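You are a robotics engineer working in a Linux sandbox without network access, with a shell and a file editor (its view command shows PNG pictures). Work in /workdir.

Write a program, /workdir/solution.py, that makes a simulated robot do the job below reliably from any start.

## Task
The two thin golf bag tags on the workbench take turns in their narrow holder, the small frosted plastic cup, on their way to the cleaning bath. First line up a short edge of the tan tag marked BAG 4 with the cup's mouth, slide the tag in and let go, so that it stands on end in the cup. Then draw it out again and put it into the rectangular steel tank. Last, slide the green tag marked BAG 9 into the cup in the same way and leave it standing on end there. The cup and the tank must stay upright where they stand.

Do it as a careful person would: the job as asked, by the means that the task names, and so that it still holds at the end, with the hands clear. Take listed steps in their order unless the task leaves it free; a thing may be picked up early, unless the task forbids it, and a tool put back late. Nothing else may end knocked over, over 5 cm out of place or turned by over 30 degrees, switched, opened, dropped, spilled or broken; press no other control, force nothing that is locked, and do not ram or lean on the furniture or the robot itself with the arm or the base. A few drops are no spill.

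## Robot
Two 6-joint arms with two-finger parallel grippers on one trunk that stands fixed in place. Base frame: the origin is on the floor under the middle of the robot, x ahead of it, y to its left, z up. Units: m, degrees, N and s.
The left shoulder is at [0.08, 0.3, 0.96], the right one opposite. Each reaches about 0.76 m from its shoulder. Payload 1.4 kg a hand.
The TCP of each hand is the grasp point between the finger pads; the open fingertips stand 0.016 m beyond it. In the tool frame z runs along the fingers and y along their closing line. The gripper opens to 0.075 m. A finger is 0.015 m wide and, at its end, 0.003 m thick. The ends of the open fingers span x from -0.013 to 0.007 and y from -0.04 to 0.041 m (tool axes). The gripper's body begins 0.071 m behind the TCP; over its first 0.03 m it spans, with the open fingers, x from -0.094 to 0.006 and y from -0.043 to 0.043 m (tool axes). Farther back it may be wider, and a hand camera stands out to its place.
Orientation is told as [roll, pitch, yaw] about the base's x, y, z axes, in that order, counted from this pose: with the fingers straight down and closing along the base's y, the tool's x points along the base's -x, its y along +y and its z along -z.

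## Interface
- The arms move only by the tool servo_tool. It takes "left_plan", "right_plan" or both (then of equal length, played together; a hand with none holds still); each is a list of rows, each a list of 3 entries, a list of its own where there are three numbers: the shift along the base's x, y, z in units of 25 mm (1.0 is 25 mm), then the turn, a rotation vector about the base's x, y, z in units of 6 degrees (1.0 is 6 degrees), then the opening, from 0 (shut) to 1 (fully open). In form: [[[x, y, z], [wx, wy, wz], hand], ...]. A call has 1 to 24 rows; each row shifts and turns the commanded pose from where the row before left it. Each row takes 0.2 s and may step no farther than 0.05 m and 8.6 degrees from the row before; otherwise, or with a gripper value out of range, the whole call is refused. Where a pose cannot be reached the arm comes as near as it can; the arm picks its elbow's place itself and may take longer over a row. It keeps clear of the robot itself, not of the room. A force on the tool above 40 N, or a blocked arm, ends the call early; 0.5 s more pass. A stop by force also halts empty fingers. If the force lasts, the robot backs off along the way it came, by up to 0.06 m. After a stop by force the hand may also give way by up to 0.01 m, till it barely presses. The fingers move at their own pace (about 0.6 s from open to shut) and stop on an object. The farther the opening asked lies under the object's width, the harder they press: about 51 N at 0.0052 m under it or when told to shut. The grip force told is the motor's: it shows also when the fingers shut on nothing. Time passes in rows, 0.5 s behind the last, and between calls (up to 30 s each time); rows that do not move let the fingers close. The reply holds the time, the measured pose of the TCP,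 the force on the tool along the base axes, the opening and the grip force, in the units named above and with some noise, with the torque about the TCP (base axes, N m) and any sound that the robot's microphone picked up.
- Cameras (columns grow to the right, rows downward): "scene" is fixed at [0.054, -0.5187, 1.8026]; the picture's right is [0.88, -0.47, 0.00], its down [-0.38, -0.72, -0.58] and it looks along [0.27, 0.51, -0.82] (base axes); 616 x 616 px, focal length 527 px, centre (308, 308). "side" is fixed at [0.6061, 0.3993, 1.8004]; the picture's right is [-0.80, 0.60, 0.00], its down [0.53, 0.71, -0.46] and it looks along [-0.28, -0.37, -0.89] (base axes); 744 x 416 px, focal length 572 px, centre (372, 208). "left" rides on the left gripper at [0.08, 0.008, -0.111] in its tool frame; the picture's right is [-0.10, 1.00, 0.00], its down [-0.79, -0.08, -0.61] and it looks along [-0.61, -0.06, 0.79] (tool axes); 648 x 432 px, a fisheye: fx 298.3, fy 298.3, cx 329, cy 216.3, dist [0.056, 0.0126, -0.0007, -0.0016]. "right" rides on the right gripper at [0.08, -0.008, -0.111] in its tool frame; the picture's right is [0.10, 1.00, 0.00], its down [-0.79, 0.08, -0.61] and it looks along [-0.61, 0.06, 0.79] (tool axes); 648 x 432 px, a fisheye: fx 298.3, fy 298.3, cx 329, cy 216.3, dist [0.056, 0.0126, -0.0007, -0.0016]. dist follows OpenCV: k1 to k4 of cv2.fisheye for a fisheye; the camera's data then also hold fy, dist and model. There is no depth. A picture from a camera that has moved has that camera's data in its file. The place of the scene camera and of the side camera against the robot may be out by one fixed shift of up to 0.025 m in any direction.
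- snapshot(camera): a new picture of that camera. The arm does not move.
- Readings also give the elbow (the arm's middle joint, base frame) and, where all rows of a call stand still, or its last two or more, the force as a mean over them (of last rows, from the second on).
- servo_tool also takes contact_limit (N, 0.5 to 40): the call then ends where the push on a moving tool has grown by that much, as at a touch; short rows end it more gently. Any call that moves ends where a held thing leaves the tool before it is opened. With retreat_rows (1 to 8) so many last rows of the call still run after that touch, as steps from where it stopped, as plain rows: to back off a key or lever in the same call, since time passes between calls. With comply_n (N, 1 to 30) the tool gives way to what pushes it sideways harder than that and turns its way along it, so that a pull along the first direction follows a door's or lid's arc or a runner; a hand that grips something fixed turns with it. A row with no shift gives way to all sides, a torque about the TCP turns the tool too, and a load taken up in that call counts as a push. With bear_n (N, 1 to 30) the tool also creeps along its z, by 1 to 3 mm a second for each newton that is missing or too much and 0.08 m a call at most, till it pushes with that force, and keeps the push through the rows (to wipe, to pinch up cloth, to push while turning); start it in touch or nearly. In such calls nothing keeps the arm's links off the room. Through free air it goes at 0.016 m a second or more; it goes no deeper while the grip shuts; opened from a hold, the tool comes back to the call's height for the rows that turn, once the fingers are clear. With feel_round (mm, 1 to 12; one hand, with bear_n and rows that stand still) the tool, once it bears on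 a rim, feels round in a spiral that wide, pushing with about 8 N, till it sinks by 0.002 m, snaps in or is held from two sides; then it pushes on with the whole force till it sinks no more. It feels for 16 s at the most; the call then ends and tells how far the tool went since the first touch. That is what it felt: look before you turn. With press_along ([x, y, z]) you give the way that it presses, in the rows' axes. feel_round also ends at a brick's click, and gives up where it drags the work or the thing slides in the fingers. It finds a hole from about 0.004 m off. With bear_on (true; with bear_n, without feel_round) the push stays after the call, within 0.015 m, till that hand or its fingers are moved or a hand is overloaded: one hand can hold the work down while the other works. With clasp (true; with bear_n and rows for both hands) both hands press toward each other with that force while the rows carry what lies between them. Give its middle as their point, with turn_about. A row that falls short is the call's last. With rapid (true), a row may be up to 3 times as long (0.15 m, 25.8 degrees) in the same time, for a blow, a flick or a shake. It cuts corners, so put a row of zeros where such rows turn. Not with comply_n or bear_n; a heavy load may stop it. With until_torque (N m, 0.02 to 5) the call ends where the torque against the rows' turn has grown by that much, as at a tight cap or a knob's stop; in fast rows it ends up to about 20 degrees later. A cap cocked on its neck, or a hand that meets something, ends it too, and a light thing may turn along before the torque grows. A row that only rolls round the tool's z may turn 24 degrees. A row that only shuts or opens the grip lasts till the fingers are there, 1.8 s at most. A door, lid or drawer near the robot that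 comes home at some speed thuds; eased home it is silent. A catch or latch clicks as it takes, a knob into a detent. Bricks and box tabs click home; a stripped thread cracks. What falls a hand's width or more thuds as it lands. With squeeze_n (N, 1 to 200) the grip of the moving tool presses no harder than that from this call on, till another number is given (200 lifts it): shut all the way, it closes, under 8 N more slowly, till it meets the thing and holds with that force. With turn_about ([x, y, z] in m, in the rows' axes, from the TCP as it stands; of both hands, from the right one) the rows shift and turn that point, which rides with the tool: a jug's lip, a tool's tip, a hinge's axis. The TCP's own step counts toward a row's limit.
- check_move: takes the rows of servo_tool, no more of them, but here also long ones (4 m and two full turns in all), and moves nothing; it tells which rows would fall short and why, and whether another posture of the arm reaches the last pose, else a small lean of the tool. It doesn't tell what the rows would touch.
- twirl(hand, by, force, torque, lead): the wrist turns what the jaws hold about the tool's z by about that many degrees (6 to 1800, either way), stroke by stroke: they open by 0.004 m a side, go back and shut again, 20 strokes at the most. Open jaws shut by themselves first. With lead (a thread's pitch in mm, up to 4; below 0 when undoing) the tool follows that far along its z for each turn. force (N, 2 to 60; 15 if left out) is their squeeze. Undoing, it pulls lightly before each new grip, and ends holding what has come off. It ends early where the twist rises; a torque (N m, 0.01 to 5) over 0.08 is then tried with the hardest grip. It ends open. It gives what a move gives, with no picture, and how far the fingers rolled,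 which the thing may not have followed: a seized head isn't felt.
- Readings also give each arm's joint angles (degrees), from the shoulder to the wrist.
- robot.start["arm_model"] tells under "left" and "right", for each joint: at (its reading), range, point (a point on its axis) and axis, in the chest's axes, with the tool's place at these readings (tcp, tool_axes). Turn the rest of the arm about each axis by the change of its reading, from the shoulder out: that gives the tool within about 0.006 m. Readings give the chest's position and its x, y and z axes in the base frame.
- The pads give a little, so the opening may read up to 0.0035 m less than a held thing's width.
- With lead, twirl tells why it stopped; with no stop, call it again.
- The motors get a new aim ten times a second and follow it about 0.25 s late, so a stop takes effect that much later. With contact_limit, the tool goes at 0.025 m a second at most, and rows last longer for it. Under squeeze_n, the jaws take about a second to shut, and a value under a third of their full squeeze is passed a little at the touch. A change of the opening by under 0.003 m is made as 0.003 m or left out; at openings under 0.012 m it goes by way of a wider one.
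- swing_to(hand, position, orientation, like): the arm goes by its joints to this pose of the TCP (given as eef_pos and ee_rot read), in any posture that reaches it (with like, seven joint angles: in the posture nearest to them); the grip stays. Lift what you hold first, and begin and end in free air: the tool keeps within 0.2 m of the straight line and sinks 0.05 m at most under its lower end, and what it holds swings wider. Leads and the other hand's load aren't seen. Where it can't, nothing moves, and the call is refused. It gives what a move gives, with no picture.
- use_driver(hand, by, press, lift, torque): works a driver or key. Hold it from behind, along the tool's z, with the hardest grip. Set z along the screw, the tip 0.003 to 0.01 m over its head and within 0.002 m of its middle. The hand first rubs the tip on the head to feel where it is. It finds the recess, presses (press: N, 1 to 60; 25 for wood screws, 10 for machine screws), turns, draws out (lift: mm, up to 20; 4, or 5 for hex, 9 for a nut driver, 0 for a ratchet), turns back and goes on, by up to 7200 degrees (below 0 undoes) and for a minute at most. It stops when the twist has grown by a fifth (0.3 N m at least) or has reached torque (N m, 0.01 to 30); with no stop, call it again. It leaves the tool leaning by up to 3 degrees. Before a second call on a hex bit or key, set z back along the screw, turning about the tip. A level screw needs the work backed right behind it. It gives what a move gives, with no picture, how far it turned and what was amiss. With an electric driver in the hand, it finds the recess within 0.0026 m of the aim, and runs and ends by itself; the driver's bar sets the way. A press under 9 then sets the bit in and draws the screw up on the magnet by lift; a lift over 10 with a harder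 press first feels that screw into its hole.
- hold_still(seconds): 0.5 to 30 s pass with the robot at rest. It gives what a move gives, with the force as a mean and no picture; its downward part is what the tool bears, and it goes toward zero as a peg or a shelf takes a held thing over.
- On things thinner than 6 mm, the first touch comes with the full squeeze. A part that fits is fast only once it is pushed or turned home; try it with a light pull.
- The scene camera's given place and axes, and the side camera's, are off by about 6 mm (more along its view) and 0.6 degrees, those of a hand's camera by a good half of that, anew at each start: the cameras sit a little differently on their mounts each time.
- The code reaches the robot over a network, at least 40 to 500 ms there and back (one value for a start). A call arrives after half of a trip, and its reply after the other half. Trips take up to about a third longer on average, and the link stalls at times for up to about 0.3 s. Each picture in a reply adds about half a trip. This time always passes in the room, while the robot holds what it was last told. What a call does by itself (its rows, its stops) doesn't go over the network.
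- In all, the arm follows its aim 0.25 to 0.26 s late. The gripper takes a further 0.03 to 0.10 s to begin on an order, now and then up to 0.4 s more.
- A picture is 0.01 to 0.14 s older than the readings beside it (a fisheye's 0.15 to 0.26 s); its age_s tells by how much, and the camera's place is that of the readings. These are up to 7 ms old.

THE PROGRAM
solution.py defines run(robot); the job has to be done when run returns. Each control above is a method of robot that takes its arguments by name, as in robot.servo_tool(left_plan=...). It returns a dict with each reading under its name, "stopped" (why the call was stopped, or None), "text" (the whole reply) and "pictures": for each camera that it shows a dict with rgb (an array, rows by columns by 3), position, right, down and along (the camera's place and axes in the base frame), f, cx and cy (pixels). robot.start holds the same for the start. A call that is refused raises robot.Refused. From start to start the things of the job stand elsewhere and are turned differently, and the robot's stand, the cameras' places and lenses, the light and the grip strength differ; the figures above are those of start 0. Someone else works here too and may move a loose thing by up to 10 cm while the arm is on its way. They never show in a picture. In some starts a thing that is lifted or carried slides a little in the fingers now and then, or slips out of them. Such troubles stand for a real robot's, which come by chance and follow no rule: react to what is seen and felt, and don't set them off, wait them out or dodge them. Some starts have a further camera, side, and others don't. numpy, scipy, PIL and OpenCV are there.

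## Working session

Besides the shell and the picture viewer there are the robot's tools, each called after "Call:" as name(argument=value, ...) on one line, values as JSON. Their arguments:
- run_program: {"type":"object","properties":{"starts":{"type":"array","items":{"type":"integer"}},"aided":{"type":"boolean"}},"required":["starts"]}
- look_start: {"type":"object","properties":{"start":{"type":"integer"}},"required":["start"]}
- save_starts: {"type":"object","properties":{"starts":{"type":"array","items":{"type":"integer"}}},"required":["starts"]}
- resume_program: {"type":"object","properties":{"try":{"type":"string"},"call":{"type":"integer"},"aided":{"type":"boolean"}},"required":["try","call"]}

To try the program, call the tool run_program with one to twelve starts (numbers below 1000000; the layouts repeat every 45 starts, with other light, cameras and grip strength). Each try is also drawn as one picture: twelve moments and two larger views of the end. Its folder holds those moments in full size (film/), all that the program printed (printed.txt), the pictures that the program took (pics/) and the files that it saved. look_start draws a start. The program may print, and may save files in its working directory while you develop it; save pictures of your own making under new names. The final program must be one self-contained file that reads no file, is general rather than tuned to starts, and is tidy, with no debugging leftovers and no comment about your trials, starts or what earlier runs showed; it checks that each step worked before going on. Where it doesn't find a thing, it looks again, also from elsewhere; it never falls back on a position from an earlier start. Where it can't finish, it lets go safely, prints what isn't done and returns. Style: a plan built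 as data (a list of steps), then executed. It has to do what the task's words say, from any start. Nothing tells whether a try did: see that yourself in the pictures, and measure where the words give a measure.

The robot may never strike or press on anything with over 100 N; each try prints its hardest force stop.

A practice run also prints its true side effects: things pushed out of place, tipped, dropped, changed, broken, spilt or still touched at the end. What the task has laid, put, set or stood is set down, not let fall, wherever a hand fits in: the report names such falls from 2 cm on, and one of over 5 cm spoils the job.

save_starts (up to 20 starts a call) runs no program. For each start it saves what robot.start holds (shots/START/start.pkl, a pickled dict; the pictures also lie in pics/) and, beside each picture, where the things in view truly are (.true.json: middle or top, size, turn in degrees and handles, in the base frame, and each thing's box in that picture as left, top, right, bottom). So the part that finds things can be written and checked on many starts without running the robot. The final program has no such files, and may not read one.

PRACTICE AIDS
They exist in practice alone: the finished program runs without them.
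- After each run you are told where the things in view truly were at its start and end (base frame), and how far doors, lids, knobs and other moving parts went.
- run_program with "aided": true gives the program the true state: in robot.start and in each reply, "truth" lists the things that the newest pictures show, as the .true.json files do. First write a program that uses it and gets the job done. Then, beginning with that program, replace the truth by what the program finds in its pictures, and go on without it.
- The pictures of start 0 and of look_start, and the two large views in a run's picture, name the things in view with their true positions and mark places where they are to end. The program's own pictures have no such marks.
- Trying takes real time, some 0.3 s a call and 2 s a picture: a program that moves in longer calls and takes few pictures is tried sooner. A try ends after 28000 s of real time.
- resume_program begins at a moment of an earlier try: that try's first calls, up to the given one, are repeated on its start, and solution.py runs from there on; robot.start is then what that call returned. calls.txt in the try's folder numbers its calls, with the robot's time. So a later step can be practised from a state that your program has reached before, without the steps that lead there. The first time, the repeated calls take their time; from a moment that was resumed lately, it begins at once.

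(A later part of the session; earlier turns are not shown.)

View /workdir/dev/v.png

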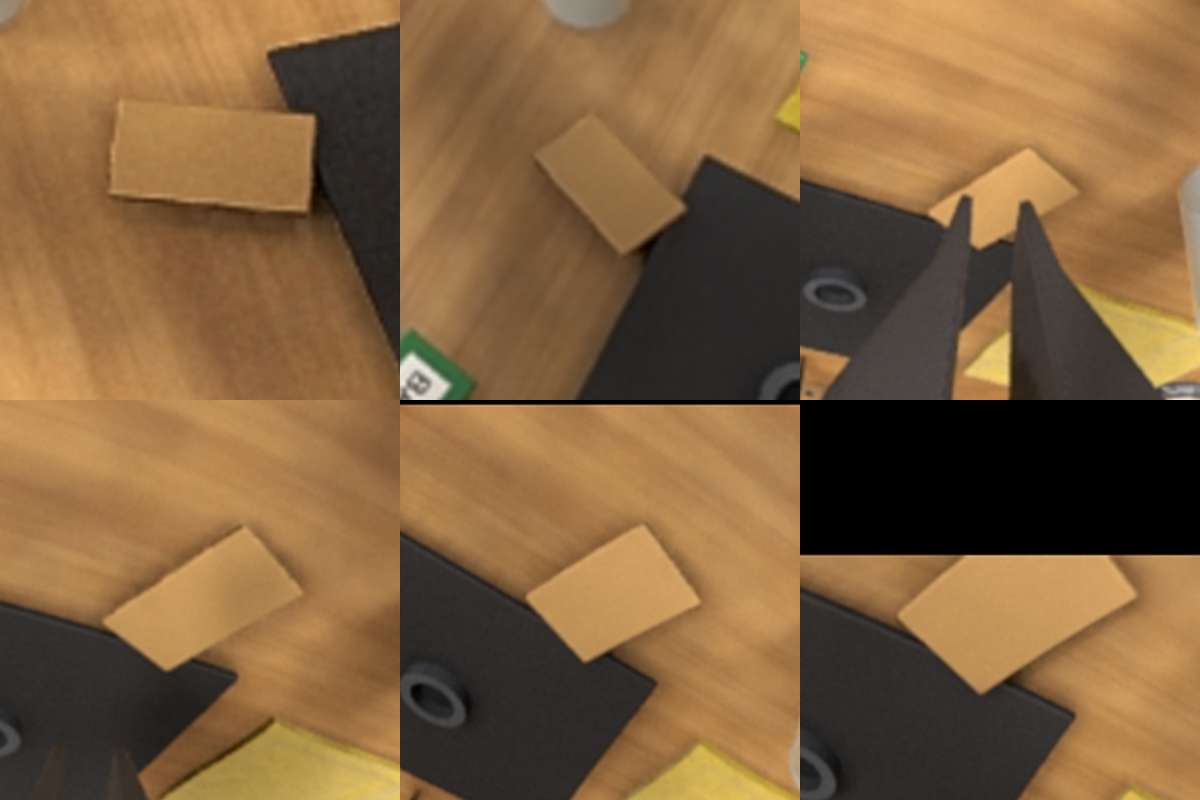

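```bash
cd /workdir && wc -l src/*.py && cat src/3_finding.py
```

```text
  184 src/1_geometry.py
  244 src/2_vision.py
  204 src/3_finding.py
  167 src/4_room.py
  284 src/5_hand.py
  252 src/6_planning.py
  388 src/7_job.py
 1723 total

# ---------------------------------------------------------------- finding the things

def box_loop(length, width, z, corner, counts):
    a, b = length / 2, width / 2
    xs, ys = np.linspace(corner - a, a - corner, counts[0]), np.linspace(corner - b, b - corner, counts[1])
    return np.vstack([grid(xs, [-b], [z]), grid([a], ys, [z]), grid(xs[::-1], [b], [z]), grid([-a], ys[::-1], [z])])


LABEL_LOOP = box_loop(LABEL_LENGTH, LABEL_WIDTH, TAG_THICK / 2, 0.004, (8, 4))
BORDER_LOOP = box_loop(0.072, 0.039, TAG_THICK / 2, 0.004, (8, 4))
TEXT_AREA = grid(span(0.024, 0.002), span(0.01, 0.002), [TAG_THICK / 2])
TAG_TOP = grid([TAG_LENGTH / 2 - 0.002], span(0.018, 0.003), [0])
TANK_LOOP = box_loop(TANK_LENGTH, TANK_WIDTH, TANK_HEIGHT, 0.014, (9, 7))
TANK_INSIDE = grid(span(0.025, 0.025), span(0.025, 0.025), [TANK_HEIGHT])
FLOOR_LOOP = (CUP_FOOT - CUP_WALL / 2) * heading(np.arange(0, 360, 22.5)) + FLOOR * Z


def cup_loops(eye, feet):
    """The silhouettes of cups that stand at these points."""
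    facing = azimuth(eye - feet)[:, None]
    graze = np.degrees(np.arccos(np.minimum(CUP_RIM / norm((eye - feet)[:, :2]), 0.9)))[:, None]
    share = np.linspace(0.1, 0.9, 5)[:, None]
    radius = CUP_FOOT + share * (CUP_RIM - CUP_FOOT)
    near = CUP_FOOT * heading(facing + graze * np.linspace(-0.8, 0.8, 8))
    far = CUP_RIM * heading(facing + 180 + (180 - graze) * np.linspace(-0.85, 0.85, 10)) + CUP_HEIGHT * Z
    up, down = (radius * heading(facing + side * graze) + share * CUP_HEIGHT * Z for side in (1, -1))
    return feet[:, None] + np.concatenate([near, up, far, down[:, ::-1]], 1)


def stand_out(view, image, loops, gap, cap):
    """How much brighter closed loops of points are inside than outside, from -1 to 1."""
    pixels = view.project(loops)
    normals = unit((np.roll(pixels, -1, -2) - np.roll(pixels, 1, -2))[..., ::-1] * [1, -1])
    normals *= np.sign(dot(normals, pixels - pixels.mean(-2, keepdims=True)))[..., None]
    step = normals * np.maximum(gap / view.pixel_size(loops), 1.3)[..., None]
    inner, outer = pixels - step, pixels + step
    seen = view.sees(inner) & view.sees(outer)
    rise = np.clip((sample(image, inner) - sample(image, outer)) / cap, -1, 1)
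    return np.sum(rise * seen, -1) / np.maximum(seen.sum(-1), 0.7 * seen.shape[-1])


def bright_places(view, image, area, step, probes, margin):
    """Places in an area (middle, reach) where the image is brighter than the bench at the probes."""
    places = area[0] + grid(span(area[1][0], step), span(area[1][1], step), [0])
    pixels = view.project(places[:, None] + probes)
    seen = view.sees(pixels).any(1)
    values = np.median(sample(image, pixels[seen]), 1)
    return places[seen][values > np.percentile(values, 25) + margin] if seen.any() else places[:0]


def candidates(scores, places, yaws, count):
    """The poses with the best scores (by yaw and place) that lie apart, each with its score."""
    best, found = scores.max(0), []
    while len(found) < count and len(best) and best.max() > 0.4:
        k = best.argmax()
        found.append(((places[k], turn(Z, yaws[scores[:, k].argmax()])), best[k]))
        best[norm(places - places[k]) < 0.03] = 0
    return found


def flat_candidates(view, image, loop, places, yaw_step, gap, cap, count):
    yaws = np.arange(0.0, 180.0, yaw_step)
    scores = [stand_out(view, image, places[:, None] + loop @ turn(Z, yaw).T, gap, cap) for yaw in yaws]
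    return candidates(np.array(scores), places, yaws, count)


def best_of(found, least):
    """The best of some pairs (pose, quality), or None if none is good enough."""
    return max((pair for pair in found if pair[1] >= least), key=lambda pair: pair[1], default=None)


def standing(doubt):
    """Spread of a fit for a thing on the bench; doubt is the camera's error in height and tilt."""
    return [0.01, 0.01, doubt[0], doubt[1], doubt[1], 6]


def tag_colour(view, pose):
    """The name of the tag whose label lies at this pose, or None."""
    border, text = (view.project(place(pose, points)) for points in (BORDER_LOOP, TEXT_AREA))
    border, text = border[view.sees(border)], text[view.sees(text)]
    if min(len(border), len(text)) < 8:
        return None
    channels = view.red, view.green, view.blue
    light = sample(view.green, text)
    paper = np.array([np.median(sample(image, text[light >= np.percentile(light, 70)])) for image in channels])
    red, green, blue = np.array([np.median(sample(image, border)) for image in channels]) / np.maximum(paper, 1)
    if np.percentile(light, 8) > 0.81 * paper[1] or paper[2] < 0.55 * paper[0]:
        return None
    if green > 1.35 * red and green > 1.15 * blue:
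        return "green"
    return "tan" if red > 0.5 and red > 1.03 * green and green > 1.15 * blue else None


def fit_label(view, name, pose, spread, off):
    return fit(view, view.blue if name == "tan" else view.red, LABEL, pose, spread, off, 10)


def find_tag(view, name, area, doubt):
    """A tag that lies face up in an area."""
    area = area[0] + TAG_THICK / 2 * Z, area[1]
    places = bright_places(view, view.veil, area, 0.004, 0.0105 * heading(np.arange(0, 360, 45)), 32)
    found = [fit_label(view, name, pose, standing(doubt), 0.003)
             for pose, _ in flat_candidates(view, view.veil, LABEL_LOOP, places, 12, 0.0035, 25, 6)]
    return best_of([pair for pair in found if tag_colour(view, pair[0]) == name], 0.9)


def tag_tint(view, name):
    """An image in which a tag is brighter than frosted plastic and steel."""
    return -view.veil if name == "tan" else view.green - view.red


def best_silhouette(view, image, poses, cap):
    """Of many poses for a tag, the one that stands out most from what lies around it, and by how much."""
    eye = rotate(np.swapaxes(poses[1], 1, 2), view.pose[0] - poses[0])
    outline = tag_outline(eye)
    across = unit(np.cross(outline.along, eye[:, None] - outline.points))
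    across *= 0.0012 * np.sign(dot(across, outline.outward))[..., None]
    inner, outer = (view.project(place(poses, outline.points + side * across)) for side in (-1, 1))
    seen = view.sees(inner) & view.sees(outer)
    rise = np.tanh((sample(image, inner) - sample(image, outer)) / cap)
    scores = np.sum(rise * seen, -1) / np.maximum(seen.sum(-1), 0.6 * seen.shape[-1])
    return pick(poses, scores.argmax()), scores.max()


def standing_pose(foot, facing, lean=0.0):
    """A tag on end: its x axis up, its z axis towards an azimuth, to which its top leans."""
    rot = turn(Z, facing) @ turn(Y, lean) @ np.array([Z, -Y, X]).T
    return foot + rot[..., 0] * TAG_LENGTH / 2, rot


def find_tag_in_cup(view, name, cup):
    facing, bottom, top, along = grid(np.arange(0, 180, 4.0), span(0.009, 0.003), span(0.015, 0.0015),
                                      span(0.002, 0.002)).T
    foot = cup[0] + FLOOR * Z + bottom[:, None] * heading(facing) + along[:, None] * heading(facing + 90)
    poses = standing_pose(foot, facing, np.degrees(np.arcsin((top - bottom) / TAG_LENGTH)))
    pose, score = best_silhouette(view, tag_tint(view, name), poses, 50)
    top = view.project(place(pose, TAG_TOP))
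    red, green, blue = (np.median(sample(image, top)) for image in (view.red, view.green, view.blue))
    coloured = red > green > 1.3 * blue if name == "tan" else green > 1.2 * max(red, blue)
    return (pose, score) if coloured and score > 0.12 else None


def tag_share_of_tank(view, tank):
    """How much of what is in sight inside the tank has the tan tag's colour, in tag areas."""
    level = grid(span(TANK_LENGTH / 2 - 0.006, 0.002), span(TANK_WIDTH / 2 - 0.006, 0.002), [TANK_LEVEL])
    eye = place(invert(tank), view.pose[0])
    mouth = level + (eye - level) * (TANK_HEIGHT - TANK_LEVEL) / (eye[2] - TANK_LEVEL)
    pixels = view.project(place(tank, level))
    pixels = pixels[view.sees(pixels) & (abs(mouth[:, :2]) < np.array([TANK_LENGTH, TANK_WIDTH]) / 2 - 0.005).all(1)]
    red, green, blue = (sample(image, pixels) for image in (view.red, view.green, view.blue))
    return np.sum((red > 35) & (red > 1.1 * green) & (red > 1.5 * blue)) * 0.002**2 / (TAG_LENGTH * TAG_WIDTH)


def fit_cup(view, pose, spread, off):
    in_sight = 0.28 if view.pixel_size(pose[0]) < 0.0008 else 0.5  # from close by, a held tag hides much of it
    return fit(view, view.veil, cup_outline, pose, spread, off, 3.5, in_sight=in_sight)


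def find_cup(view, area, doubt):
    places = bright_places(view, view.veil, area, 0.004, FLOOR_LOOP[::4] * [0.6, 0.6, 1], 5)
    silhouette = stand_out(view, view.veil, cup_loops(view.pose[0], places), 0.004, 10)
    floor = stand_out(view, view.veil, places[:, None] + FLOOR_LOOP, 0.004, 10)
    found = []
    for pose, score in candidates(np.sqrt(np.maximum(silhouette, 0) * np.maximum(floor, 0))[None], places, [0.0], 5):
        pose, share = fit_cup(view, pose, standing(doubt), 0.005)
        found.append((pose, share * (0.85 if view.close_to(pose[0]) else score)))
    return best_of(found, 0.52)


def fit_tank(view, pose, spread):
    """The tank as a hand's camera sees it, by its rim and handles."""
    contrast = view.contrast
    pose = close_in(view, contrast, TANK_WIRES.points, pose, spread)
    return fit(view, contrast, TANK_WIRES, pose, spread, 0.002, 0.6, noise=0.6)


def find_tank(view, area, doubt):
    steel = np.minimum(view.grey + 60, view.blue - 15)
    places = bright_places(view, steel, area, 0.008, TANK_INSIDE, 20)
    found = []
    for pose, score in flat_candidates(view, view.grey, TANK_LOOP, places, 6, 0.007, 20, 3):
        if view.close_to(pose[0]):
            found.append(fit_tank(view, pose, standing(doubt)))
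        else:
            pose, share = fit(view, view.grey, TANK_MOUTH, pose, standing((doubt[0] / 3, doubt[1])), 0.004, 4, 0.6)
            light = np.median(sample(view.blue, view.project(place(pose, TANK_INSIDE))))
            found.append((pose, score * share * min(light / 70, 1)))
    return best_of(found, 0.68)


def refit(view, name, pose, off):
    """Measure a thing that is known to lie within off of a pose; returns its pose and match, or None."""
    spread = [off / 2] * 3 + [0.5 + 70 * off] * 2 + [4.0]
    if name in TAGS:
        return best_of([fit_label(view, name, pose, spread, off)], 0.8)
    return best_of([fit_cup(view, pose, spread, off) if name == "cup" else fit_tank(view, pose, spread)], 0.62)


def find(view, name, area, doubt):
    """A thing's pose and how well it matched, or None."""
    if name in TAGS:
        return find_tag(view, name, area, doubt)
    return {"cup": find_cup, "tank": find_tank}[name](view, area, doubt)
```

```bash
cd /workdir && cat src/7_job.py
```

```text
# ---------------------------------------------------------------- the job

HAND_CAMERA_DOUBT = 0.015, 4.0
MOST_FALL = 0.019
MOST_SETBACKS = 24
LOOKS = (0.25, 0), (0.33, 0), (0.22, 45), (0.25, -45)  # distances from a thing, and turns round it
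WHERE_TO_SEEK = {  # by where a tag was last
    "bench": ("bench", "cup"), "edges": ("bench", "cup"), "lost": ("cup", "bench"), "cup": ("cup", "bench"),
    "faces": ("cup", "tank", "bench"), "tank": ("tank", "bench", "cup")}


class Job:
    """The steps of the job. Each one checks its result and raises Trouble if it isn't right."""

    def __init__(self, robot):
        self.room = Room(robot)
        self.hands = [Hand(robot, self.room, name) for name in SIDES]
        self.hand = None  # the one at work; the other is parked
        self.where = dict.fromkeys((*TAGS, "cup", "tank"), "bench")
        self.missed = set()  # the things that the last close look did not show
        self.room.survey(self.where, robot.start["pictures"])

    @property
    def holder(self):
        return next((hand for hand in self.hands if hand.tag), None)

    def use(self, hand):
        for other in self.hands:
            if other is not hand:
                other.park()
        self.hand = hand
        return hand

    # finding

    def survey(self):
        return self.room.survey([name for name, where in self.where.items() if where == "bench"])

    def require(self, *names):
        """Make sure that it is known roughly where these things are."""
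        for name in names:
            if name not in self.room.things and not self.search(name):
                raise Trouble(f"{called(name)} is nowhere to be seen")

    def search(self, name):
        """Look for a thing on the bench: at once, with the arms out of the way, then with the hands' cameras."""
        room, last = self.room, (self.hand.pose[0] if self.hand else WORK_AREA[0])
        if room.survey([name]):
            return True
        self.use(None)
        if room.survey([name]):
            return True
        spots = grid(room.front + np.array([0.03, 0.16]), span(0.36, 0.18), [BENCH])
        for spot in sorted(spots, key=lambda spot: norm(spot - last)):
            hand = self.use(self.hands[0] if spot[1] > 0 else self.hands[1])
            hand.travel(plan_look(hand, spot, 0.3))
            view = hand.look()
            found = find(view, name, (spot, (0.16, 0.2)), HAND_CAMERA_DOUBT)
            if found and not room.in_tank(found[0][0]):
                room.things[name] = hand.learn(name, found[0], view)
                return True
        return False

    def locate(self, name, near=None):
        """Measure a thing from free air with the working hand's camera; returns the view."""
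        hand, room = self.hand, self.room
        for distance, swerve in LOOKS:
            hand.travel(plan_look(hand, place(room.things[name], HULLS[name].mean(0)), distance, near, swerve))
            fresh = name in self.survey()
            view = hand.look()
            found = find(view, name, room.area_of(name), HAND_CAMERA_DOUBT)
            if found:
                room.anchor(name, hand.learn(name, found[0], view), fresh)
                return view
        room.forget(name)
        if name in TAGS:
            self.where[name] = "lost"
        raise Trouble(f"{called(name)} is not where it was seen")

    def confirm(self, name):
        """See whether a thing is still in its place; with the hand's camera too if it was missed there."""
        if name in self.missed:
            self.locate(name)
        else:
            self.survey()

    def glimpse(self, name, off):
        """Measure a thing again from close by; returns the view, or None if it doesn't show the thing."""
        view = self.hand.look()
        found = refit(view, name, self.room.things[name], off)
        if not found:
            self.missed.add(name)
            return None
        self.room.anchor(name, self.hand.learn(name, found[0], view))
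        self.missed.discard(name)
        return view

    def measure(self, name, off):
        view = self.glimpse(name, off)
        if not view:
            raise Trouble(f"{called(name)} is not seen under the hand")
        return view

    def seen_in_cup(self, name, view):
        found = find_tag_in_cup(view, name, self.room.things["cup"])
        if found:
            self.room.things[name] = found[0]
        return bool(found)

    def is_in(self, name, vessel, near=None):
        """Look into the cup or the tank for a tag, from three sides if need be."""
        self.require(vessel)
        middle = self.room.things[vessel][0]
        nearest = min(self.hands, key=lambda hand: norm(middle - arm_base(hand.name)))
        for hand, aside in ((self.hand or nearest, -30), (self.hand or nearest, 40), (nearest, 0)):
            self.use(hand)
            steep = hand_rotation(azimuth(middle - arm_base(hand.name)) + aside, 0)
            view, near = self.locate(vessel, steep if near is None else near), None
            if vessel == "cup" and self.seen_in_cup(name, view):
                return True
            if vessel == "tank" and tag_share_of_tank(view, self.room.things[vessel]) > 0.12:
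                return True
        return False

    def take_stock(self, name):
        """After trouble: get the hands clear and find out where a tag is."""
        if self.hand:
            self.hand.mishaps.append(self.hand.joints)
        for hand in self.hands:
            hand.withdraw()
        if self.holder:
            return
        self.room.forget(name)
        for where in WHERE_TO_SEEK[self.where[name]]:
            if self.search(name) if where == "bench" else self.is_in(name, where):
                self.where[name] = where
                return
        raise Trouble(f"{called(name)} is nowhere to be seen")

    # the steps

    def pick_up(self, name):
        """Get a tag off the bench, held so that it can go deep into the cup."""
        for _ in range(4):
            self.require("cup", "tank")
            if self.holder:
                hand = self.use(self.holder)
                hand.look()
                onward = onward_costs(self.hands, name)
                cost = best_insertion(hand, hand.grip, later_costs(self.hands, name))[0]
                if (hand.grip_seen and CUP_HEIGHT - FLOOR - insertion_depth(hand.grip) < MOST_FALL
                        and cost < min(onward.values()) + 4 * DETOUR_COST):
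                    return
                self.set_down(plan_set_down(hand, onward))
            self.require(name)
            self.pinch(name)
        raise Trouble(f"the {name} tag can't be taken by its end")

    def pinch(self, name):
        room, looked = self.room, []
        while True:
            hand, tag, hold, opening = plan_pinch(self.hands, name, onward_costs(self.hands, name), self.hand)
            self.use(hand).opening = opening
            if hand in looked[-1:] or len(looked) > 2:
                break
            self.locate(name)
            looked.append(hand)
        room.things[name] = tag
        hand.travel(shifted(compose(tag, hold), 0.05 * Z))
        for height, nudges in ((0.018, 1), (0.007, 2), (-0.0025, 0)):
            self.measure(name, 0.025 if height > 0.01 else 0.012)
            hand.move(shifted(compose(room.things[name], hold), height * Z), nudges=nudges)
        hand.set_opening(0)
        if not TAG_WIDTH - 0.004 < hand.width < opening - 0.004:
            raise Trouble(f"the fingers missed the {name} tag")
        self.take(name, "edges")
        hand.shift(0.045 * Z)

    def take(self, name, by):
        self.hand.hold(name, self.room.things[name])
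        self.room.forget(name)
        self.where[name] = by

    def set_down(self, tag):
        hand, name = self.hand, self.hand.tag

        def lowered(height):
            pose = compose(tag, resting_hold(hand.grip))
            lowest = place(compose(pose, hand.grip), TAG_CORNERS)[:, 2].min()
            return shifted(pose, (height + max(BENCH - lowest, 0)) * Z)

        hand.travel(lowered(0.04))
        hand.look()
        hand.move(lowered(0.008), nudges=0)
        hand.move(lowered(-0.003), nudges=0)
        self.room.things[name] = tag
        self.where[name] = "bench"
        hand.let_go(min(hand.width + 0.014, FULL_OPENING))
        hand.shift(0.05 * Z)

    def sight_cup(self, view, towards, height, share, within):
        """Measure the cup past the held tag, from one place or another, till the hand is at that place."""
        hand, failed = self.hand, []

        def over(level):
            return over_cup(hand.grip, self.room.things["cup"], towards, level, *offset)

        while len(failed) < 3:
            offset = plan_sighting(hand, view, towards, height, share + 0.1 * len(failed), failed)
            hand.travel(over(0.018))
            for _ in range(4):
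                hand.move(over(height), nudges=1)
                seen = self.glimpse("cup", within + 0.007)
                if not seen:
                    break
                if norm(over(height)[0] - hand.pose[0]) < within:
                    return seen
            failed.append(offset)
        raise Trouble("the cup is not seen under the hand")

    def line_up(self, towards):
        """Bring the tag's lower edge over the middle of the mouth, going by the rim on both sides of it."""
        hand, things, across = self.hand, self.room.things, heading(towards + 90)
        for _ in range(4):
            hand.move(over_cup(hand.grip, things["cup"], towards, 0.006))
            seen, share = fit_cup(hand.look(), things["cup"], [0.0025] * 3 + [0.8] * 3, 0.005)
            if share > 0.25:
                aside = dot(place(seen, CUP_HEIGHT * Z) - things["cup"][0], across)
                things["cup"] = shifted(things["cup"], aside * across)
            miss = place(compose(hand.pose, hand.grip), -TAG_LENGTH / 2 * X) - things["cup"][0]
            if hand.grip_seen and norm(miss[:2]) < 0.004 and abs(dot(miss, across)) < 0.002:
                return
        raise Trouble(f"the {hand.tag} tag can't be lined up with the cup")

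    def insert(self, name):
        """Hang the held tag over the cup's mouth, slide it in and let go."""
        self.require("cup", "tank")
        hand, room = self.use(self.holder), self.room

        def directions():
            return choose([best_insertion(hand, hand.grip, later_costs(self.hands, name))], "reach the cup")

        def over(height):
            return over_cup(hand.grip, room.things["cup"], towards, height)

        self.confirm("cup")
        view = self.sight_cup(hand.look(), directions()[0], height=0.018, share=0.9, within=0.013)
        towards, release = directions()
        self.sight_cup(view, towards, height=0.006, share=0.42, within=0.0035)
        self.line_up(towards)
        deepest = insertion_depth(hand.grip)
        if not hand.lower(over(-0.008)) or hand.move(over(-0.04), pace=0.008, nudges=1)[2] > 0.01:
            raise Trouble(f"the {name} tag catches on the cup")
        for towards in sweep(towards, release):
            hand.move(over(0.014 - deepest), pace=0.008, nudges=0)
        if not hand.lower(over(-deepest)):
            raise Trouble(f"the {name} tag catches in the cup")
        self.where[name] = "cup"
        hand.let_go(TAG_WIDTH + 0.005)
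        hand.rise()
        if not self.is_in(name, "cup", hand_rotation(towards, 20)):
            raise Trouble(f"the {name} tag is not seen in the cup")

    def draw(self, name):
        """Take the tag in the cup by its faces and lift it out."""
        room = self.room
        self.require("cup", "tank")
        hand, tilt, towards, _ = plan_draw(self.hands, room.things[name])
        self.use(hand).opening = DRAW_OPENING
        if not self.is_in(name, "cup", hand_rotation(towards, tilt)) or self.hand is not hand:
            raise Trouble(f"the {hand.name} hand doesn't see the {name} tag in the cup")
        _, tilt, towards, out = plan_draw([hand], room.things[name])

        def straddling(depth):
            cup, across = room.things["cup"], heading(towards + 90)
            lean = dot(place(room.things[name], TAG_LENGTH / 2 * X) - cup[0], across) * across
            return shifted(draw_pose(cup, towards, tilt, depth), 0.6 * lean)

        first, *others = np.minimum([-0.035, -0.012, -0.006], lowest_view(hand, tilt))
        hand.travel(straddling(first))
        for depth, off in zip([*others, -0.006], (0.025, 0.012, 0.012)):
            self.seen_in_cup(name, self.measure("cup", off))
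            hand.move(straddling(depth), pace=0.008)
        if not hand.lower(straddling(ENTRY_DEPTH)):
            raise Trouble("the fingers catch on the cup's mouth")
        cup = room.things["cup"]
        hand.set_opening(0.016)
        hand.move(draw_pose(cup, towards, tilt, DRAW_DEPTH), pace=0.005, nudges=1)
        hand.set_opening(0)
        if abs(hand.width - 0.004) > 0.0018:
            raise Trouble(f"the fingers missed the {name} tag")
        room.things[name] = standing_pose(cup[0] + FLOOR * Z, towards + 90)
        self.take(name, "faces")
        for bearing, lift in [*((bearing, 0.04) for bearing in (towards, *sweep(towards, out))), (out, DRAW_LIFT)]:
            hand.move(shifted(draw_pose(cup, bearing, tilt, DRAW_DEPTH), lift * Z), nudges=0)

    def lay_flat(self, poses):
        """Stand the tag that hangs from the hand on a floor, and ease it over as far as there is room."""
        hand, (centred, standing, *leaning) = self.hand, poses
        hand.move(shifted(centred, 0.05 * Z), nudges=0)
        if hand.move(shifted(standing, 0.03 * Z), nudges=1)[2] > 0.015:
            raise Trouble(f"the {hand.tag} tag catches on something")
        hand.move(shifted(standing, -0.002 * Z), pace=0.008, nudges=0)
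        hand.let_go(TIPPING[0][2])
        for pose, (_, _, opening) in zip(leaning, TIPPING):
            hand.opening = opening
            if norm(hand.move(pose, pace=0.005, nudges=0)) > 0.006:
                break
        hand.rise()

    def put_in_tank(self, name):
        self.require("tank")
        hand = self.use(self.holder)

        def plan(near=None):
            return plan_tipping(hand, place(self.room.things["tank"], TANK_PLACES), near)

        self.confirm("tank")
        centred = plan()[0]
        hand.travel(shifted(centred, TANK_APPROACH * Z))
        hand.move(shifted(centred, 0.08 * Z), nudges=0)
        self.measure("tank", 0.024)
        self.lay_flat(plan(centred[1]))
        self.where[name] = "tank"
        if not self.is_in(name, "tank"):
            raise Trouble(f"the {name} tag is not seen in the tank")

    def finish(self):
        """Put down what is still held, and take both hands out of the way."""
        for hand in self.hands:
            hand.withdraw()
        if self.holder:
            hand = self.use(self.holder)
            if self.where[hand.tag] == "edges":
                self.set_down(plan_set_down(hand, {hand: 0}))
            else:
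                poses = plan_tipping(hand, self.room.bare_places())
                hand.travel(shifted(poses[0], TANK_APPROACH * Z))
                self.lay_flat(poses)
        self.use(None)


def called(name):
    return f"the {name} tag" if name in TAGS else f"the {name}"


Step = namedtuple("Step", "title action tag starts_from")

PLAN = [
    Step("pick up the tan tag", Job.pick_up, "tan", ("bench", "edges")),
    Step("stand the tan tag in the cup", Job.insert, "tan", ("edges",)),
    Step("draw the tan tag out of the cup", Job.draw, "tan", ("cup",)),
    Step("put the tan tag into the tank", Job.put_in_tank, "tan", ("faces",)),
    Step("pick up the green tag", Job.pick_up, "green", ("bench", "edges")),
    Step("stand the green tag in the cup", Job.insert, "green", ("edges",)),
]


def step_for(tag, where):
    """The number of the first step that takes a tag on from where it is."""
    own = [number for number, step in enumerate(PLAN) if step.tag == tag]
    return next((number for number in own if where in PLAN[number].starts_from), own[-1] + 1)


def run(robot):
    def succeeds(action, *arguments, tries=1):
        for _ in range(tries):
            try:
                action(*arguments)
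                return True
            except (Trouble, robot.Refused, np.linalg.LinAlgError) as trouble:
                print(f"  trouble: {trouble}")
        return False

    job = Job(robot)
    number = setbacks = 0
    while number < len(PLAN):
        step = PLAN[number]
        print(step.title)
        if succeeds(step.action, job, step.tag):
            number += 1
        elif setbacks < MOST_SETBACKS and succeeds(job.take_stock, step.tag, tries=3):
            number, setbacks = step_for(step.tag, job.where[step.tag]), setbacks + 1
        else:
            break
    succeeds(job.finish, tries=3)
    print("Not done: " + "; ".join(step.title for step in PLAN[number:]) if number < len(PLAN) else "Done.")
```

```bash
cd /workdir && cat src/2_vision.py src/4_room.py
```

```text
# ---------------------------------------------------------------- cameras

class View:
    """A picture, its lens, the camera's pose and the pixels that show the room."""

    def __init__(self, picture, pose=None):
        self.picture = picture
        axes = np.array([picture["right"], picture["down"], picture["along"]]).T
        self.pose = pose or (np.array(picture["position"], float), orthonormal(axes))
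        self.focal, self.centre = picture["f"], np.array([picture["cx"], picture["cy"]])
        self.dist = picture.get("dist")
        rgb = gaussian_filter(np.asarray(picture["rgb"], np.float32), (0.6, 0.6, 0))
        self.red, self.green, self.blue = np.moveaxis(rgb, -1, 0).copy()
        self.veil = self.blue - 0.5 * self.red  # high on frosted plastic, low on wood
        self.grey = 100 * np.minimum(np.log((self.blue + 8) / (self.red + 8)), 0)
        self.clear = np.zeros(self.red.shape, np.uint8)
        self.clear[2:-2, 2:-2] = 1

    @property
    def contrast(self):
        """High on thin shiny wires, whatever they mirror."""
        slopes = [slope for image in (self.red, self.blue) for slope in np.gradient(100 * np.log(image + 20))]
        return gaussian_filter(np.linalg.norm(slopes, axis=0) ** 0.7, 1.6)

    def project(self, points):
        return self.project_local((points - self.pose[0]) @ self.pose[1])

    def project_local(self, local):
        if self.dist is None:
            return self.centre + self.focal * local[..., :2] / np.maximum(local[..., 2:], 1e-3)
        radius = np.maximum(np.hypot(local[..., 0], local[..., 1]), 1e-9)
        angle = np.arctan2(radius, local[..., 2])
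        bent = angle * np.polyval([*self.dist[::-1], 1.0], np.minimum(angle, 1.6) ** 2)
        return self.centre + (self.focal * bent / radius)[..., None] * local[..., :2]

    def sees(self, pixels):
        height, width = self.clear.shape
        column = np.clip(np.rint(pixels[..., 0]), 0, width - 1).astype(int)
        row = np.clip(np.rint(pixels[..., 1]), 0, height - 1).astype(int)
        return self.clear[row, column] > 0

    def cover(self, points, border=3):
        """Mark what lies behind the hull of these points as hidden."""
        hull = cv2.convexHull(np.rint(self.project(points)).astype(np.int32))
        cv2.fillConvexPoly(self.clear, hull, 0)
        cv2.polylines(self.clear, [hull], True, 0, 2 * border)

    def pixel_size(self, point):
        return norm(point - self.pose[0]) / self.focal

    def close_to(self, point):
        return norm(point - self.pose[0]) < 0.5


def sample(image, pixels):
    return map_coordinates(image, [pixels[..., 1], pixels[..., 0]], order=1, mode="nearest")


# ---------------------------------------------------------------- outlines

class Outline:
    """Points on a thing's edges, with the edges' directions and their darker sides.

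    Points marked as ridge lie on a thin bright line instead of on a step.
    """

    def __init__(self, points, along, outward, ridge=False):
        self.points, self.along, self.outward = points, along, outward
        self.ridge = np.broadcast_to(ridge, len(along))

    def __add__(self, other):
        return Outline(*(np.concatenate([getattr(self, name), getattr(other, name)])
                         for name in ("points", "along", "outward", "ridge")))


def segment(start, end, outward, count, ridge=False):
    share = (np.arange(count)[:, None] + 0.5) / count
    start, end = np.array(start, float), np.array(end, float)
    return Outline(start + share * (end - start), np.tile(unit(end - start), (count, 1)),
                   np.tile(outward, (count, 1)), ridge)


def rectangle(length, width, z, corner, counts, ridge=False):
    a, b = length / 2, width / 2
    sides = [segment((corner - a, s * b, z), (a - corner, s * b, z), s * Y, counts[0], ridge) for s in (1, -1)]
    sides += [segment((s * a, corner - b, z), (s * a, b - corner, z), s * X, counts[1], ridge) for s in (1, -1)]
    return sum(sides[1:], sides[0])


def arc(radius, z, angles, ridge=False):
    return Outline(radius * heading(angles) + z * Z, heading(angles + 90), heading(angles), ridge)


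LABEL = rectangle(LABEL_LENGTH, LABEL_WIDTH, TAG_THICK / 2, 0.002, (16, 12))
TAG_EDGE = rectangle(TAG_LENGTH - 0.001, TAG_WIDTH - 0.001, 0, 0.004, (14, 12))  # the edges are rounded
TANK_MOUTH = rectangle(TANK_LENGTH, TANK_WIDTH, TANK_HEIGHT, 0.012, (20, 14))
TANK_WIRES = sum((wire for x in (-0.0745, 0.0745) for wire in (  # the rim and the two handles
    segment((x, -0.025, 0.098), (x, 0.025, 0.098), Z, 8, ridge=True),
    segment((x, -0.025, 0.073), (x, -0.025, 0.096), Y, 5, ridge=True),
    segment((x, 0.025, 0.073), (x, 0.025, 0.096), Y, 5, ridge=True))),
    rectangle(0.147, 0.108, TANK_HEIGHT, 0.012, (20, 14), ridge=True))


def tag_outline(eye):
    """A tag's silhouette, seen from a point (or each of many) in its own frame."""
    sight = eye[..., None, :] - TAG_EDGE.points
    face = -np.sign(dot(sight, TAG_EDGE.outward) * sight[..., 2])[..., None] * Z
    return Outline(TAG_EDGE.points + 0.4 * TAG_THICK * face, TAG_EDGE.along, TAG_EDGE.outward + face)


def cup_outline(eye):
    """The cup's rim, floor and two flanks, seen from a point in its own frame."""
    facing = azimuth(eye)
    radius = CUP_FOOT + (CUP_RIM - CUP_FOOT) * eye[2] / CUP_HEIGHT
    graze = np.degrees(np.arccos(min(radius / max(norm(eye[:2]), 1e-6), 0.9)))
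    outline = arc(CUP_RIM, CUP_HEIGHT, facing + np.arange(0, 360, 5.0), ridge=True)
    outline += arc(CUP_FOOT - CUP_WALL / 2, FLOOR, facing + np.arange(0, 360, 12.0))
    for side in (heading(facing + graze), heading(facing - graze)):
        outline += segment((CUP_FOOT + CUP_WALL / 4) * side + FLOOR * Z,
                           (CUP_RIM + CUP_WALL / 4) * side + CUP_HEIGHT * Z, side, 10)
    return outline


def edge_normals(view, pose, outline):
    points = place(pose, outline.points)
    pixels = view.project(points)
    along = view.project(points + 1e-4 * outline.along @ pose[1].T) - pixels
    outward = view.project(points + 1e-4 * outline.outward @ pose[1].T) - pixels
    normals = unit(along[:, ::-1] * [1, -1])
    return pixels, normals * np.where(dot(normals, outward) < 0, -1, 1)[:, None]


def edge_strength(image, pixels, normals, ridge, thickness):
    """How clearly the image steps down along the normals or, for a ridge, shows a bright line."""
    def at(offset):
        return sample(image, pixels + offset * normals)

    strength = at(-1) - at(1)
    if ridge.any():
        flanks = at(-thickness), at(thickness)
        strength = np.where(ridge, 2 * at(0) - 1.5 * np.maximum(*flanks) - 0.5 * np.minimum(*flanks), strength)
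    return np.maximum(strength, 0)


def fit(view, image, shape, pose, spread, off, weakest, noise=0.35, in_sight=0.5):
    """Move a pose till a shape (an outline, or a function of the eye) lies on the picture's edges.

    spread tells how unsure the pose is (three shifts, three turns), off how far to search.
    Returns the pose and the share that matches of the outline in sight, of which in_sight is expected.
    """
    def outline_at(at):
        return shape(place(invert(at), view.pose[0])) if callable(shape) else shape

    outline, scale = outline_at(pose), np.array(spread, float)
    points = place(pose, outline.points)
    middle = points.mean(0)
    pixel = view.pixel_size(middle)
    thickness = max(1.5, CUP_WALL / pixel)

    across = span(off, 1.5 * pixel)
    shifts = grid(across, across, span(off, 8 * pixel)) @ align(Z, middle - view.pose[0]).T
    pixels = view.project(points + shifts[:, None])
    strength = edge_strength(image, pixels, edge_normals(view, pose, outline)[1], outline.ridge, thickness)
    shift = shifts[np.argmax(np.sum(np.minimum(strength, 3 * weakest) * view.sees(pixels), 1))]
    state = np.append(shift / scale[:3], np.zeros(3))

    def posed(x):
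        spin = Rotation.from_rotvec((x * scale)[3:], degrees=True).as_matrix()
        return middle + (x * scale)[:3] + spin @ (pose[0] - middle), spin @ pose[1]

    for width in (5, 3.5, 2.5, 1.5):
        outline = outline_at(posed(state))
        pixels, normals = edge_normals(view, posed(state), outline)
        offsets = span(width, 0.25)
        profiles = edge_strength(image, pixels + offsets[:, None, None] * normals, normals, outline.ridge, thickness)
        strength, peaks = profiles.max(0), offsets[profiles.argmax(0)]
        weights = np.maximum(profiles - 0.5 * strength, 0) * (abs(offsets[:, None] - peaks) < 2) + 1e-9
        targets = pixels + (offsets @ weights / weights.sum(0))[:, None] * normals
        seen = view.sees(pixels + 2 * normals) & view.sees(pixels - 2 * normals)
        trust = seen * np.clip(strength / weakest - 0.5, 0, 1) / noise**2

        def misses(x):
            return dot(view.project(place(posed(x), outline.points)) - targets, normals)

        for tolerance in np.geomspace(width, 1.5 * noise, 4):
            miss = misses(state)
            slopes = np.stack([(misses(state + 1e-3 * e) - miss) / 1e-3 for e in np.eye(6)], 1)
            weights = trust / (1 + (miss / tolerance) ** 2) ** 2
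            state = state - np.linalg.solve(slopes.T @ (slopes * weights[:, None]) + np.eye(6),
                                            slopes.T @ (weights * miss) + state)
    matched = seen & (strength > weakest) & (abs(misses(state)) < 3 * noise)
    return posed(state), matched.sum() / max(seen.sum(), in_sight * len(seen))


def close_in(view, image, points, pose, spread):
    """Draw poses ever more narrowly round those that put some points on bright lines of an image."""
    generator, middle = np.random.default_rng(0), place(pose, points.mean(0))
    mean, covariance = np.zeros(6), np.eye(6)
    for blur in np.geomspace(6, 1, 10):
        lines = gaussian_filter(image, blur) - gaussian_filter(image, 2.5 * blur)
        states = generator.multivariate_normal(mean, covariance, 3000)
        spins = Rotation.from_rotvec((states * spread)[:, 3:], degrees=True).as_matrix()
        poses = middle + (states * spread)[:, :3] + spins @ (pose[0] - middle), spins @ pose[1]
        pixels = view.project(place(poses, points))
        scores = np.sum(np.tanh(sample(lines, pixels) / lines.std()) * view.sees(pixels), 1) - dot(states, states) / 2
        best = states[np.argsort(-scores)[:100]]
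        mean, covariance = best.mean(0), 1.5 * np.cov(best.T)
    return pick(poses, scores.argmax())


# ---------------------------------------------------------------- the hand's camera

FINGER_EDGE = np.array([[-39.7, 1.3, -25.3], [-16.9, 0, 1.7], [-4.7, 0, 15.1], [4.7, 0, 15.2], [5.7, 2.5, 17.5],
                        [6.2, 3.9, 8.7], [7.2, 6.9, -13.3], [7.2, 14.5, -31.3], [7.2, 22.1, -49.3]]) / 1000
FINGERTIP = 0.016 * Z


def drawn_mount(hand):
    """Pose of the hand's camera in the tool frame, as designed."""
    s = SIDES[hand]
    axes = [[-0.0975 * s, -0.787, -0.6091], [0.9952, -0.0771 * s, -0.0597 * s], [0, -0.612, 0.7908]]
    return np.array([0.0804, 0.0079 * s, -0.1107]), orthonormal(axes)


def finger_edge(side, opening):
    return (FINGER_EDGE + opening / 2 * Y) * [1, side, 1]


def finger_outline(eye, opening):
    pieces = []
    for side in (1, -1):
        edge = finger_edge(side, opening)
        for a, b, count in zip(edge, edge[1:], (5, 5, 3, 1, 2, 6, 4, 4)):
            pieces.append(segment(a, b, unit(side * np.cross(b - a, a - eye)), count))
    return sum(pieces[1:], pieces[0])


def measure_mount(hand, picture, opening):
    """The camera's true pose on the hand, from the fingers' outline, and the share that matched."""
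    view = View(picture, drawn_mount(hand))
    outline = finger_outline(view.pose[0], opening)
    fingers, share = fit(view, -view.red, outline, (np.zeros(3), np.eye(3)), [0.003] * 3 + [0.2] * 3, 0.009, 14)
    return compose(invert(fingers), view.pose), share

# ---------------------------------------------------------------- what is known of the bench

WORK_AREA = np.array([0.5, -0.05, BENCH]), (0.26, 0.6)
MAP_CELL, MAP_CORNER, MAP_SHAPE = 0.01, np.array([0.1, -1.0]), (85, 185)
CLUTTER_HEIGHT = 0.16  # assumed for whatever is not known to be bare wood
FIXED_CAMERA_DOUBT = 0.012, 1.0
FIXED_CAMERA_ERROR = 0.06

TAG_POINTS = grid(span(TAG_LENGTH / 2, TAG_LENGTH / 6), span(TAG_WIDTH / 2, TAG_WIDTH / 4), [0])
TAG_CORNERS = grid([-1, 1], [-1, 1], [-1, 1]) * [TAG_LENGTH, TAG_WIDTH, TAG_THICK] / 2
HULLS = {
    "tan": TAG_CORNERS,
    "green": TAG_CORNERS,
    "cup": np.vstack([CUP_RIM * heading(np.arange(0, 360, 30.0)) + z * Z for z in (0, CUP_HEIGHT)]),
    "tank": grid([-TANK_LENGTH / 2, TANK_LENGTH / 2], [-TANK_WIDTH / 2, TANK_WIDTH / 2], [0, TANK_HANDLES]),
}


def outside(*excess):
    """Signed distance to a box, from how far a point lies beyond each pair of its faces."""
    excess = np.stack(np.broadcast_arrays(*excess), -1)
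    return norm(np.maximum(excess, 0)) + np.minimum(excess.max(-1), 0)


def distance_to(name, pose, points, hollow=False):
    x, y, z = np.moveaxis((points - pose[0]) @ pose[1], -1, 0)
    if name == "cup":
        return outside(np.hypot(x, y) - CUP_RIM - CUP_WALL / 2, z - CUP_HEIGHT)
    if name in TAGS:
        return outside(abs(x) - TAG_LENGTH / 2, abs(y) - TAG_WIDTH / 2, abs(z) - TAG_THICK / 2)
    beyond = outside(abs(x) - TANK_LENGTH / 2 + 0.014, abs(y) - TANK_WIDTH / 2 + 0.014) - 0.014
    walls = outside(abs(beyond + 0.0015) - 0.0015 if hollow else beyond, z - TANK_HEIGHT)
    return np.minimum(walls, outside(abs(abs(x) - TANK_LENGTH / 2) - 0.003, abs(y) - 0.028, z - TANK_HANDLES))


def upright(pose):
    return pose[0], align(pose[1][:, 2], Z) @ pose[1]


def on_bench(view, name, pose):
    """Slide a thing along the line of sight till it stands on the bench."""
    middle = place(pose, HULLS[name].mean(0))
    level = BENCH + (TAG_THICK / 2 if name in TAGS else 0)
    ray = middle - view.pose[0]
    return upright(shifted(pose, ray * (level - pose[0][2]) / ray[2]))


class Room:
    """The things' poses, and the parts of the bench that were seen to be bare."""

    def __init__(self, robot):
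        self.robot = robot
        self.cameras = [name for name in ("scene", "side") if name in robot.start["pictures"]]
        self.things = {}
        self.sightings = {camera: {} for camera in self.cameras}
        self.offsets = {}
        self.anchored = False
        self.bare = {}
        self.clutter = np.zeros(MAP_SHAPE)
        self.front = WORK_AREA[0][0]  # the bench is known to reach at least this far towards the robot

    def area_of(self, name, reach=0.14):
        if name not in self.things:
            return WORK_AREA
        return np.append(self.things[name][0][:2], BENCH), (reach, reach)

    def survey(self, names, pictures=None):
        """Look for things with the fixed cameras; returns the names of those that were seen."""
        pictures = pictures or {camera: self.robot.snapshot(camera=camera)["pictures"][camera]
                                for camera in self.cameras}
        views = {camera: View(pictures[camera]) for camera in self.cameras}
        seen = []
        for name in names:
            found = {camera: find(view, name, self.area_of(name), FIXED_CAMERA_DOUBT) for camera, view in views.items()}
            poses = {camera: on_bench(views[camera], name, pair[0]) for camera, pair in found.items() if pair}
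            if name in TAGS:
                poses = {camera: pose for camera, pose in poses.items()
                         if not self.in_tank(pose[0] + self.offsets.get(camera, 0))}
            if poses:
                self.adopt(name, poses, max(poses, key=lambda camera: found[camera][1]))
                seen.append(name)
        for camera, view in views.items():
            self.map_bare_wood(camera, view)
        self.map_clutter()
        if not self.anchored:
            self.front = min([WORK_AREA[0][0]] + [pose[0][0] for pose in self.things.values()])
        return seen

    def in_tank(self, point):
        return "tank" in self.things and distance_to("tank", self.things["tank"], point) < 0

    def adopt(self, name, poses, clearest):
        """Take a thing's pose from the cameras that agree with the clearest one."""
        agreeing = [camera for camera in poses if norm(poses[camera][0] - poses[clearest][0]) < 1.5 * FIXED_CAMERA_ERROR]
        places = [poses[camera][0] + self.offsets[camera] for camera in agreeing if camera in self.offsets]
        middle = np.mean(places or [poses[camera][0] for camera in agreeing], 0)
        if name in self.things and norm(middle - self.things[name][0]) > 0.02:
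            self.forget_sightings(name)
        self.things[name] = middle, poses[clearest][1]
        for camera in agreeing:
            self.sightings[camera][name] = poses[camera]
            self.offsets.setdefault(camera, middle - poses[camera][0])

    def forget_sightings(self, name):
        for sightings in self.sightings.values():
            sightings.pop(name, None)

    def forget(self, name):
        self.things.pop(name, None)
        self.forget_sightings(name)

    def anchor(self, name, pose, fresh=False):
        """A hand has measured a thing: move all that the fixed cameras told along with it.

        Unless they have just seen it too, a large shift means that the thing itself was moved.
        """
        shift = (pose[0] - self.things[name][0]) * [1, 1, 0]
        if norm(shift) < (FIXED_CAMERA_ERROR if fresh or not self.anchored else 0.02):
            self.things = {other: shifted(old, shift) for other, old in self.things.items()}
            self.offsets = {camera: offset + shift for camera, offset in self.offsets.items()}
            self.front += shift[0]
            self.anchored = True
            self.map_clutter()
        else:
            self.forget_sightings(name)
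        self.things[name] = pose

    def map_bare_wood(self, camera, view):
        cells = np.append(MAP_CORNER, BENCH) + MAP_CELL * grid(*map(np.arange, MAP_SHAPE), [0])
        pixels = view.project(cells)
        red, green, blue = (sample(image, pixels) + 8 for image in (view.red, view.green, view.blue))
        colour = np.stack([red, np.log(red / green), np.log(green / blue)], -1)
        in_sight = view.sees(pixels)
        warm = in_sight & (colour > [80, 0.12, 0.12]).all(1)
        red, warmth, yellowness = (colour / (np.median(colour[warm], 0) if warm.any() else np.inf)).T
        wood = (red > 0.4) & (warmth > 0.5) & (yellowness > 0.4) & (yellowness < 2 * warmth)
        for name, pose in self.sightings[camera].items():
            view.cover(place(pose, HULLS[name]), int(0.008 / view.pixel_size(pose[0])))
        self.bare[camera] = self.bare.get(camera, False) | in_sight & (wood | ~view.sees(pixels))

    def map_clutter(self):
        bare = np.zeros(MAP_SHAPE, bool)
        for camera, wood in self.bare.items():
            cells = np.rint(self.offsets.get(camera, Z)[:2] / MAP_CELL).astype(int)
            bare |= np.roll(wood.reshape(MAP_SHAPE), cells, (0, 1))
        self.clutter = np.clip(2.5 * gaussian_filter(1.0 - bare, 1.5) - 0.25, 0, 1)

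    def clutter_at(self, points):
        cells = (np.maximum(points[..., :2], [self.front, -np.inf]) - MAP_CORNER) / MAP_CELL
        return sample(self.clutter, cells[..., ::-1])

    def bare_places(self):
        """Points on the bench with bare wood all round them."""
        places = grid(self.front + np.arange(0.04, 0.2, 0.04), span(0.4, 0.04), [BENCH])
        clutter = self.clutter_at(places[:, None] + 0.05 * heading(np.arange(0, 360, 45))).max(1)
        return places[clutter <= np.percentile(clutter, 30)]

    def clearance(self, points, radii, ignore=(), hollow=False):
        """Least distance of rows of spheres to the known things."""
        gaps = [distance_to(name, pose, points, hollow) - radii
                for name, pose in self.things.items() if name not in ignore]
        return np.min(gaps, (0, -1)) if gaps else np.ones(points.shape[:-2])

    def intrusion(self, points, radii):
        """How deep rows of spheres may reach into unknown things."""
        return np.max(np.maximum(BENCH + CLUTTER_HEIGHT + radii - points[..., 2], 0) * self.clutter_at(points), -1)
```

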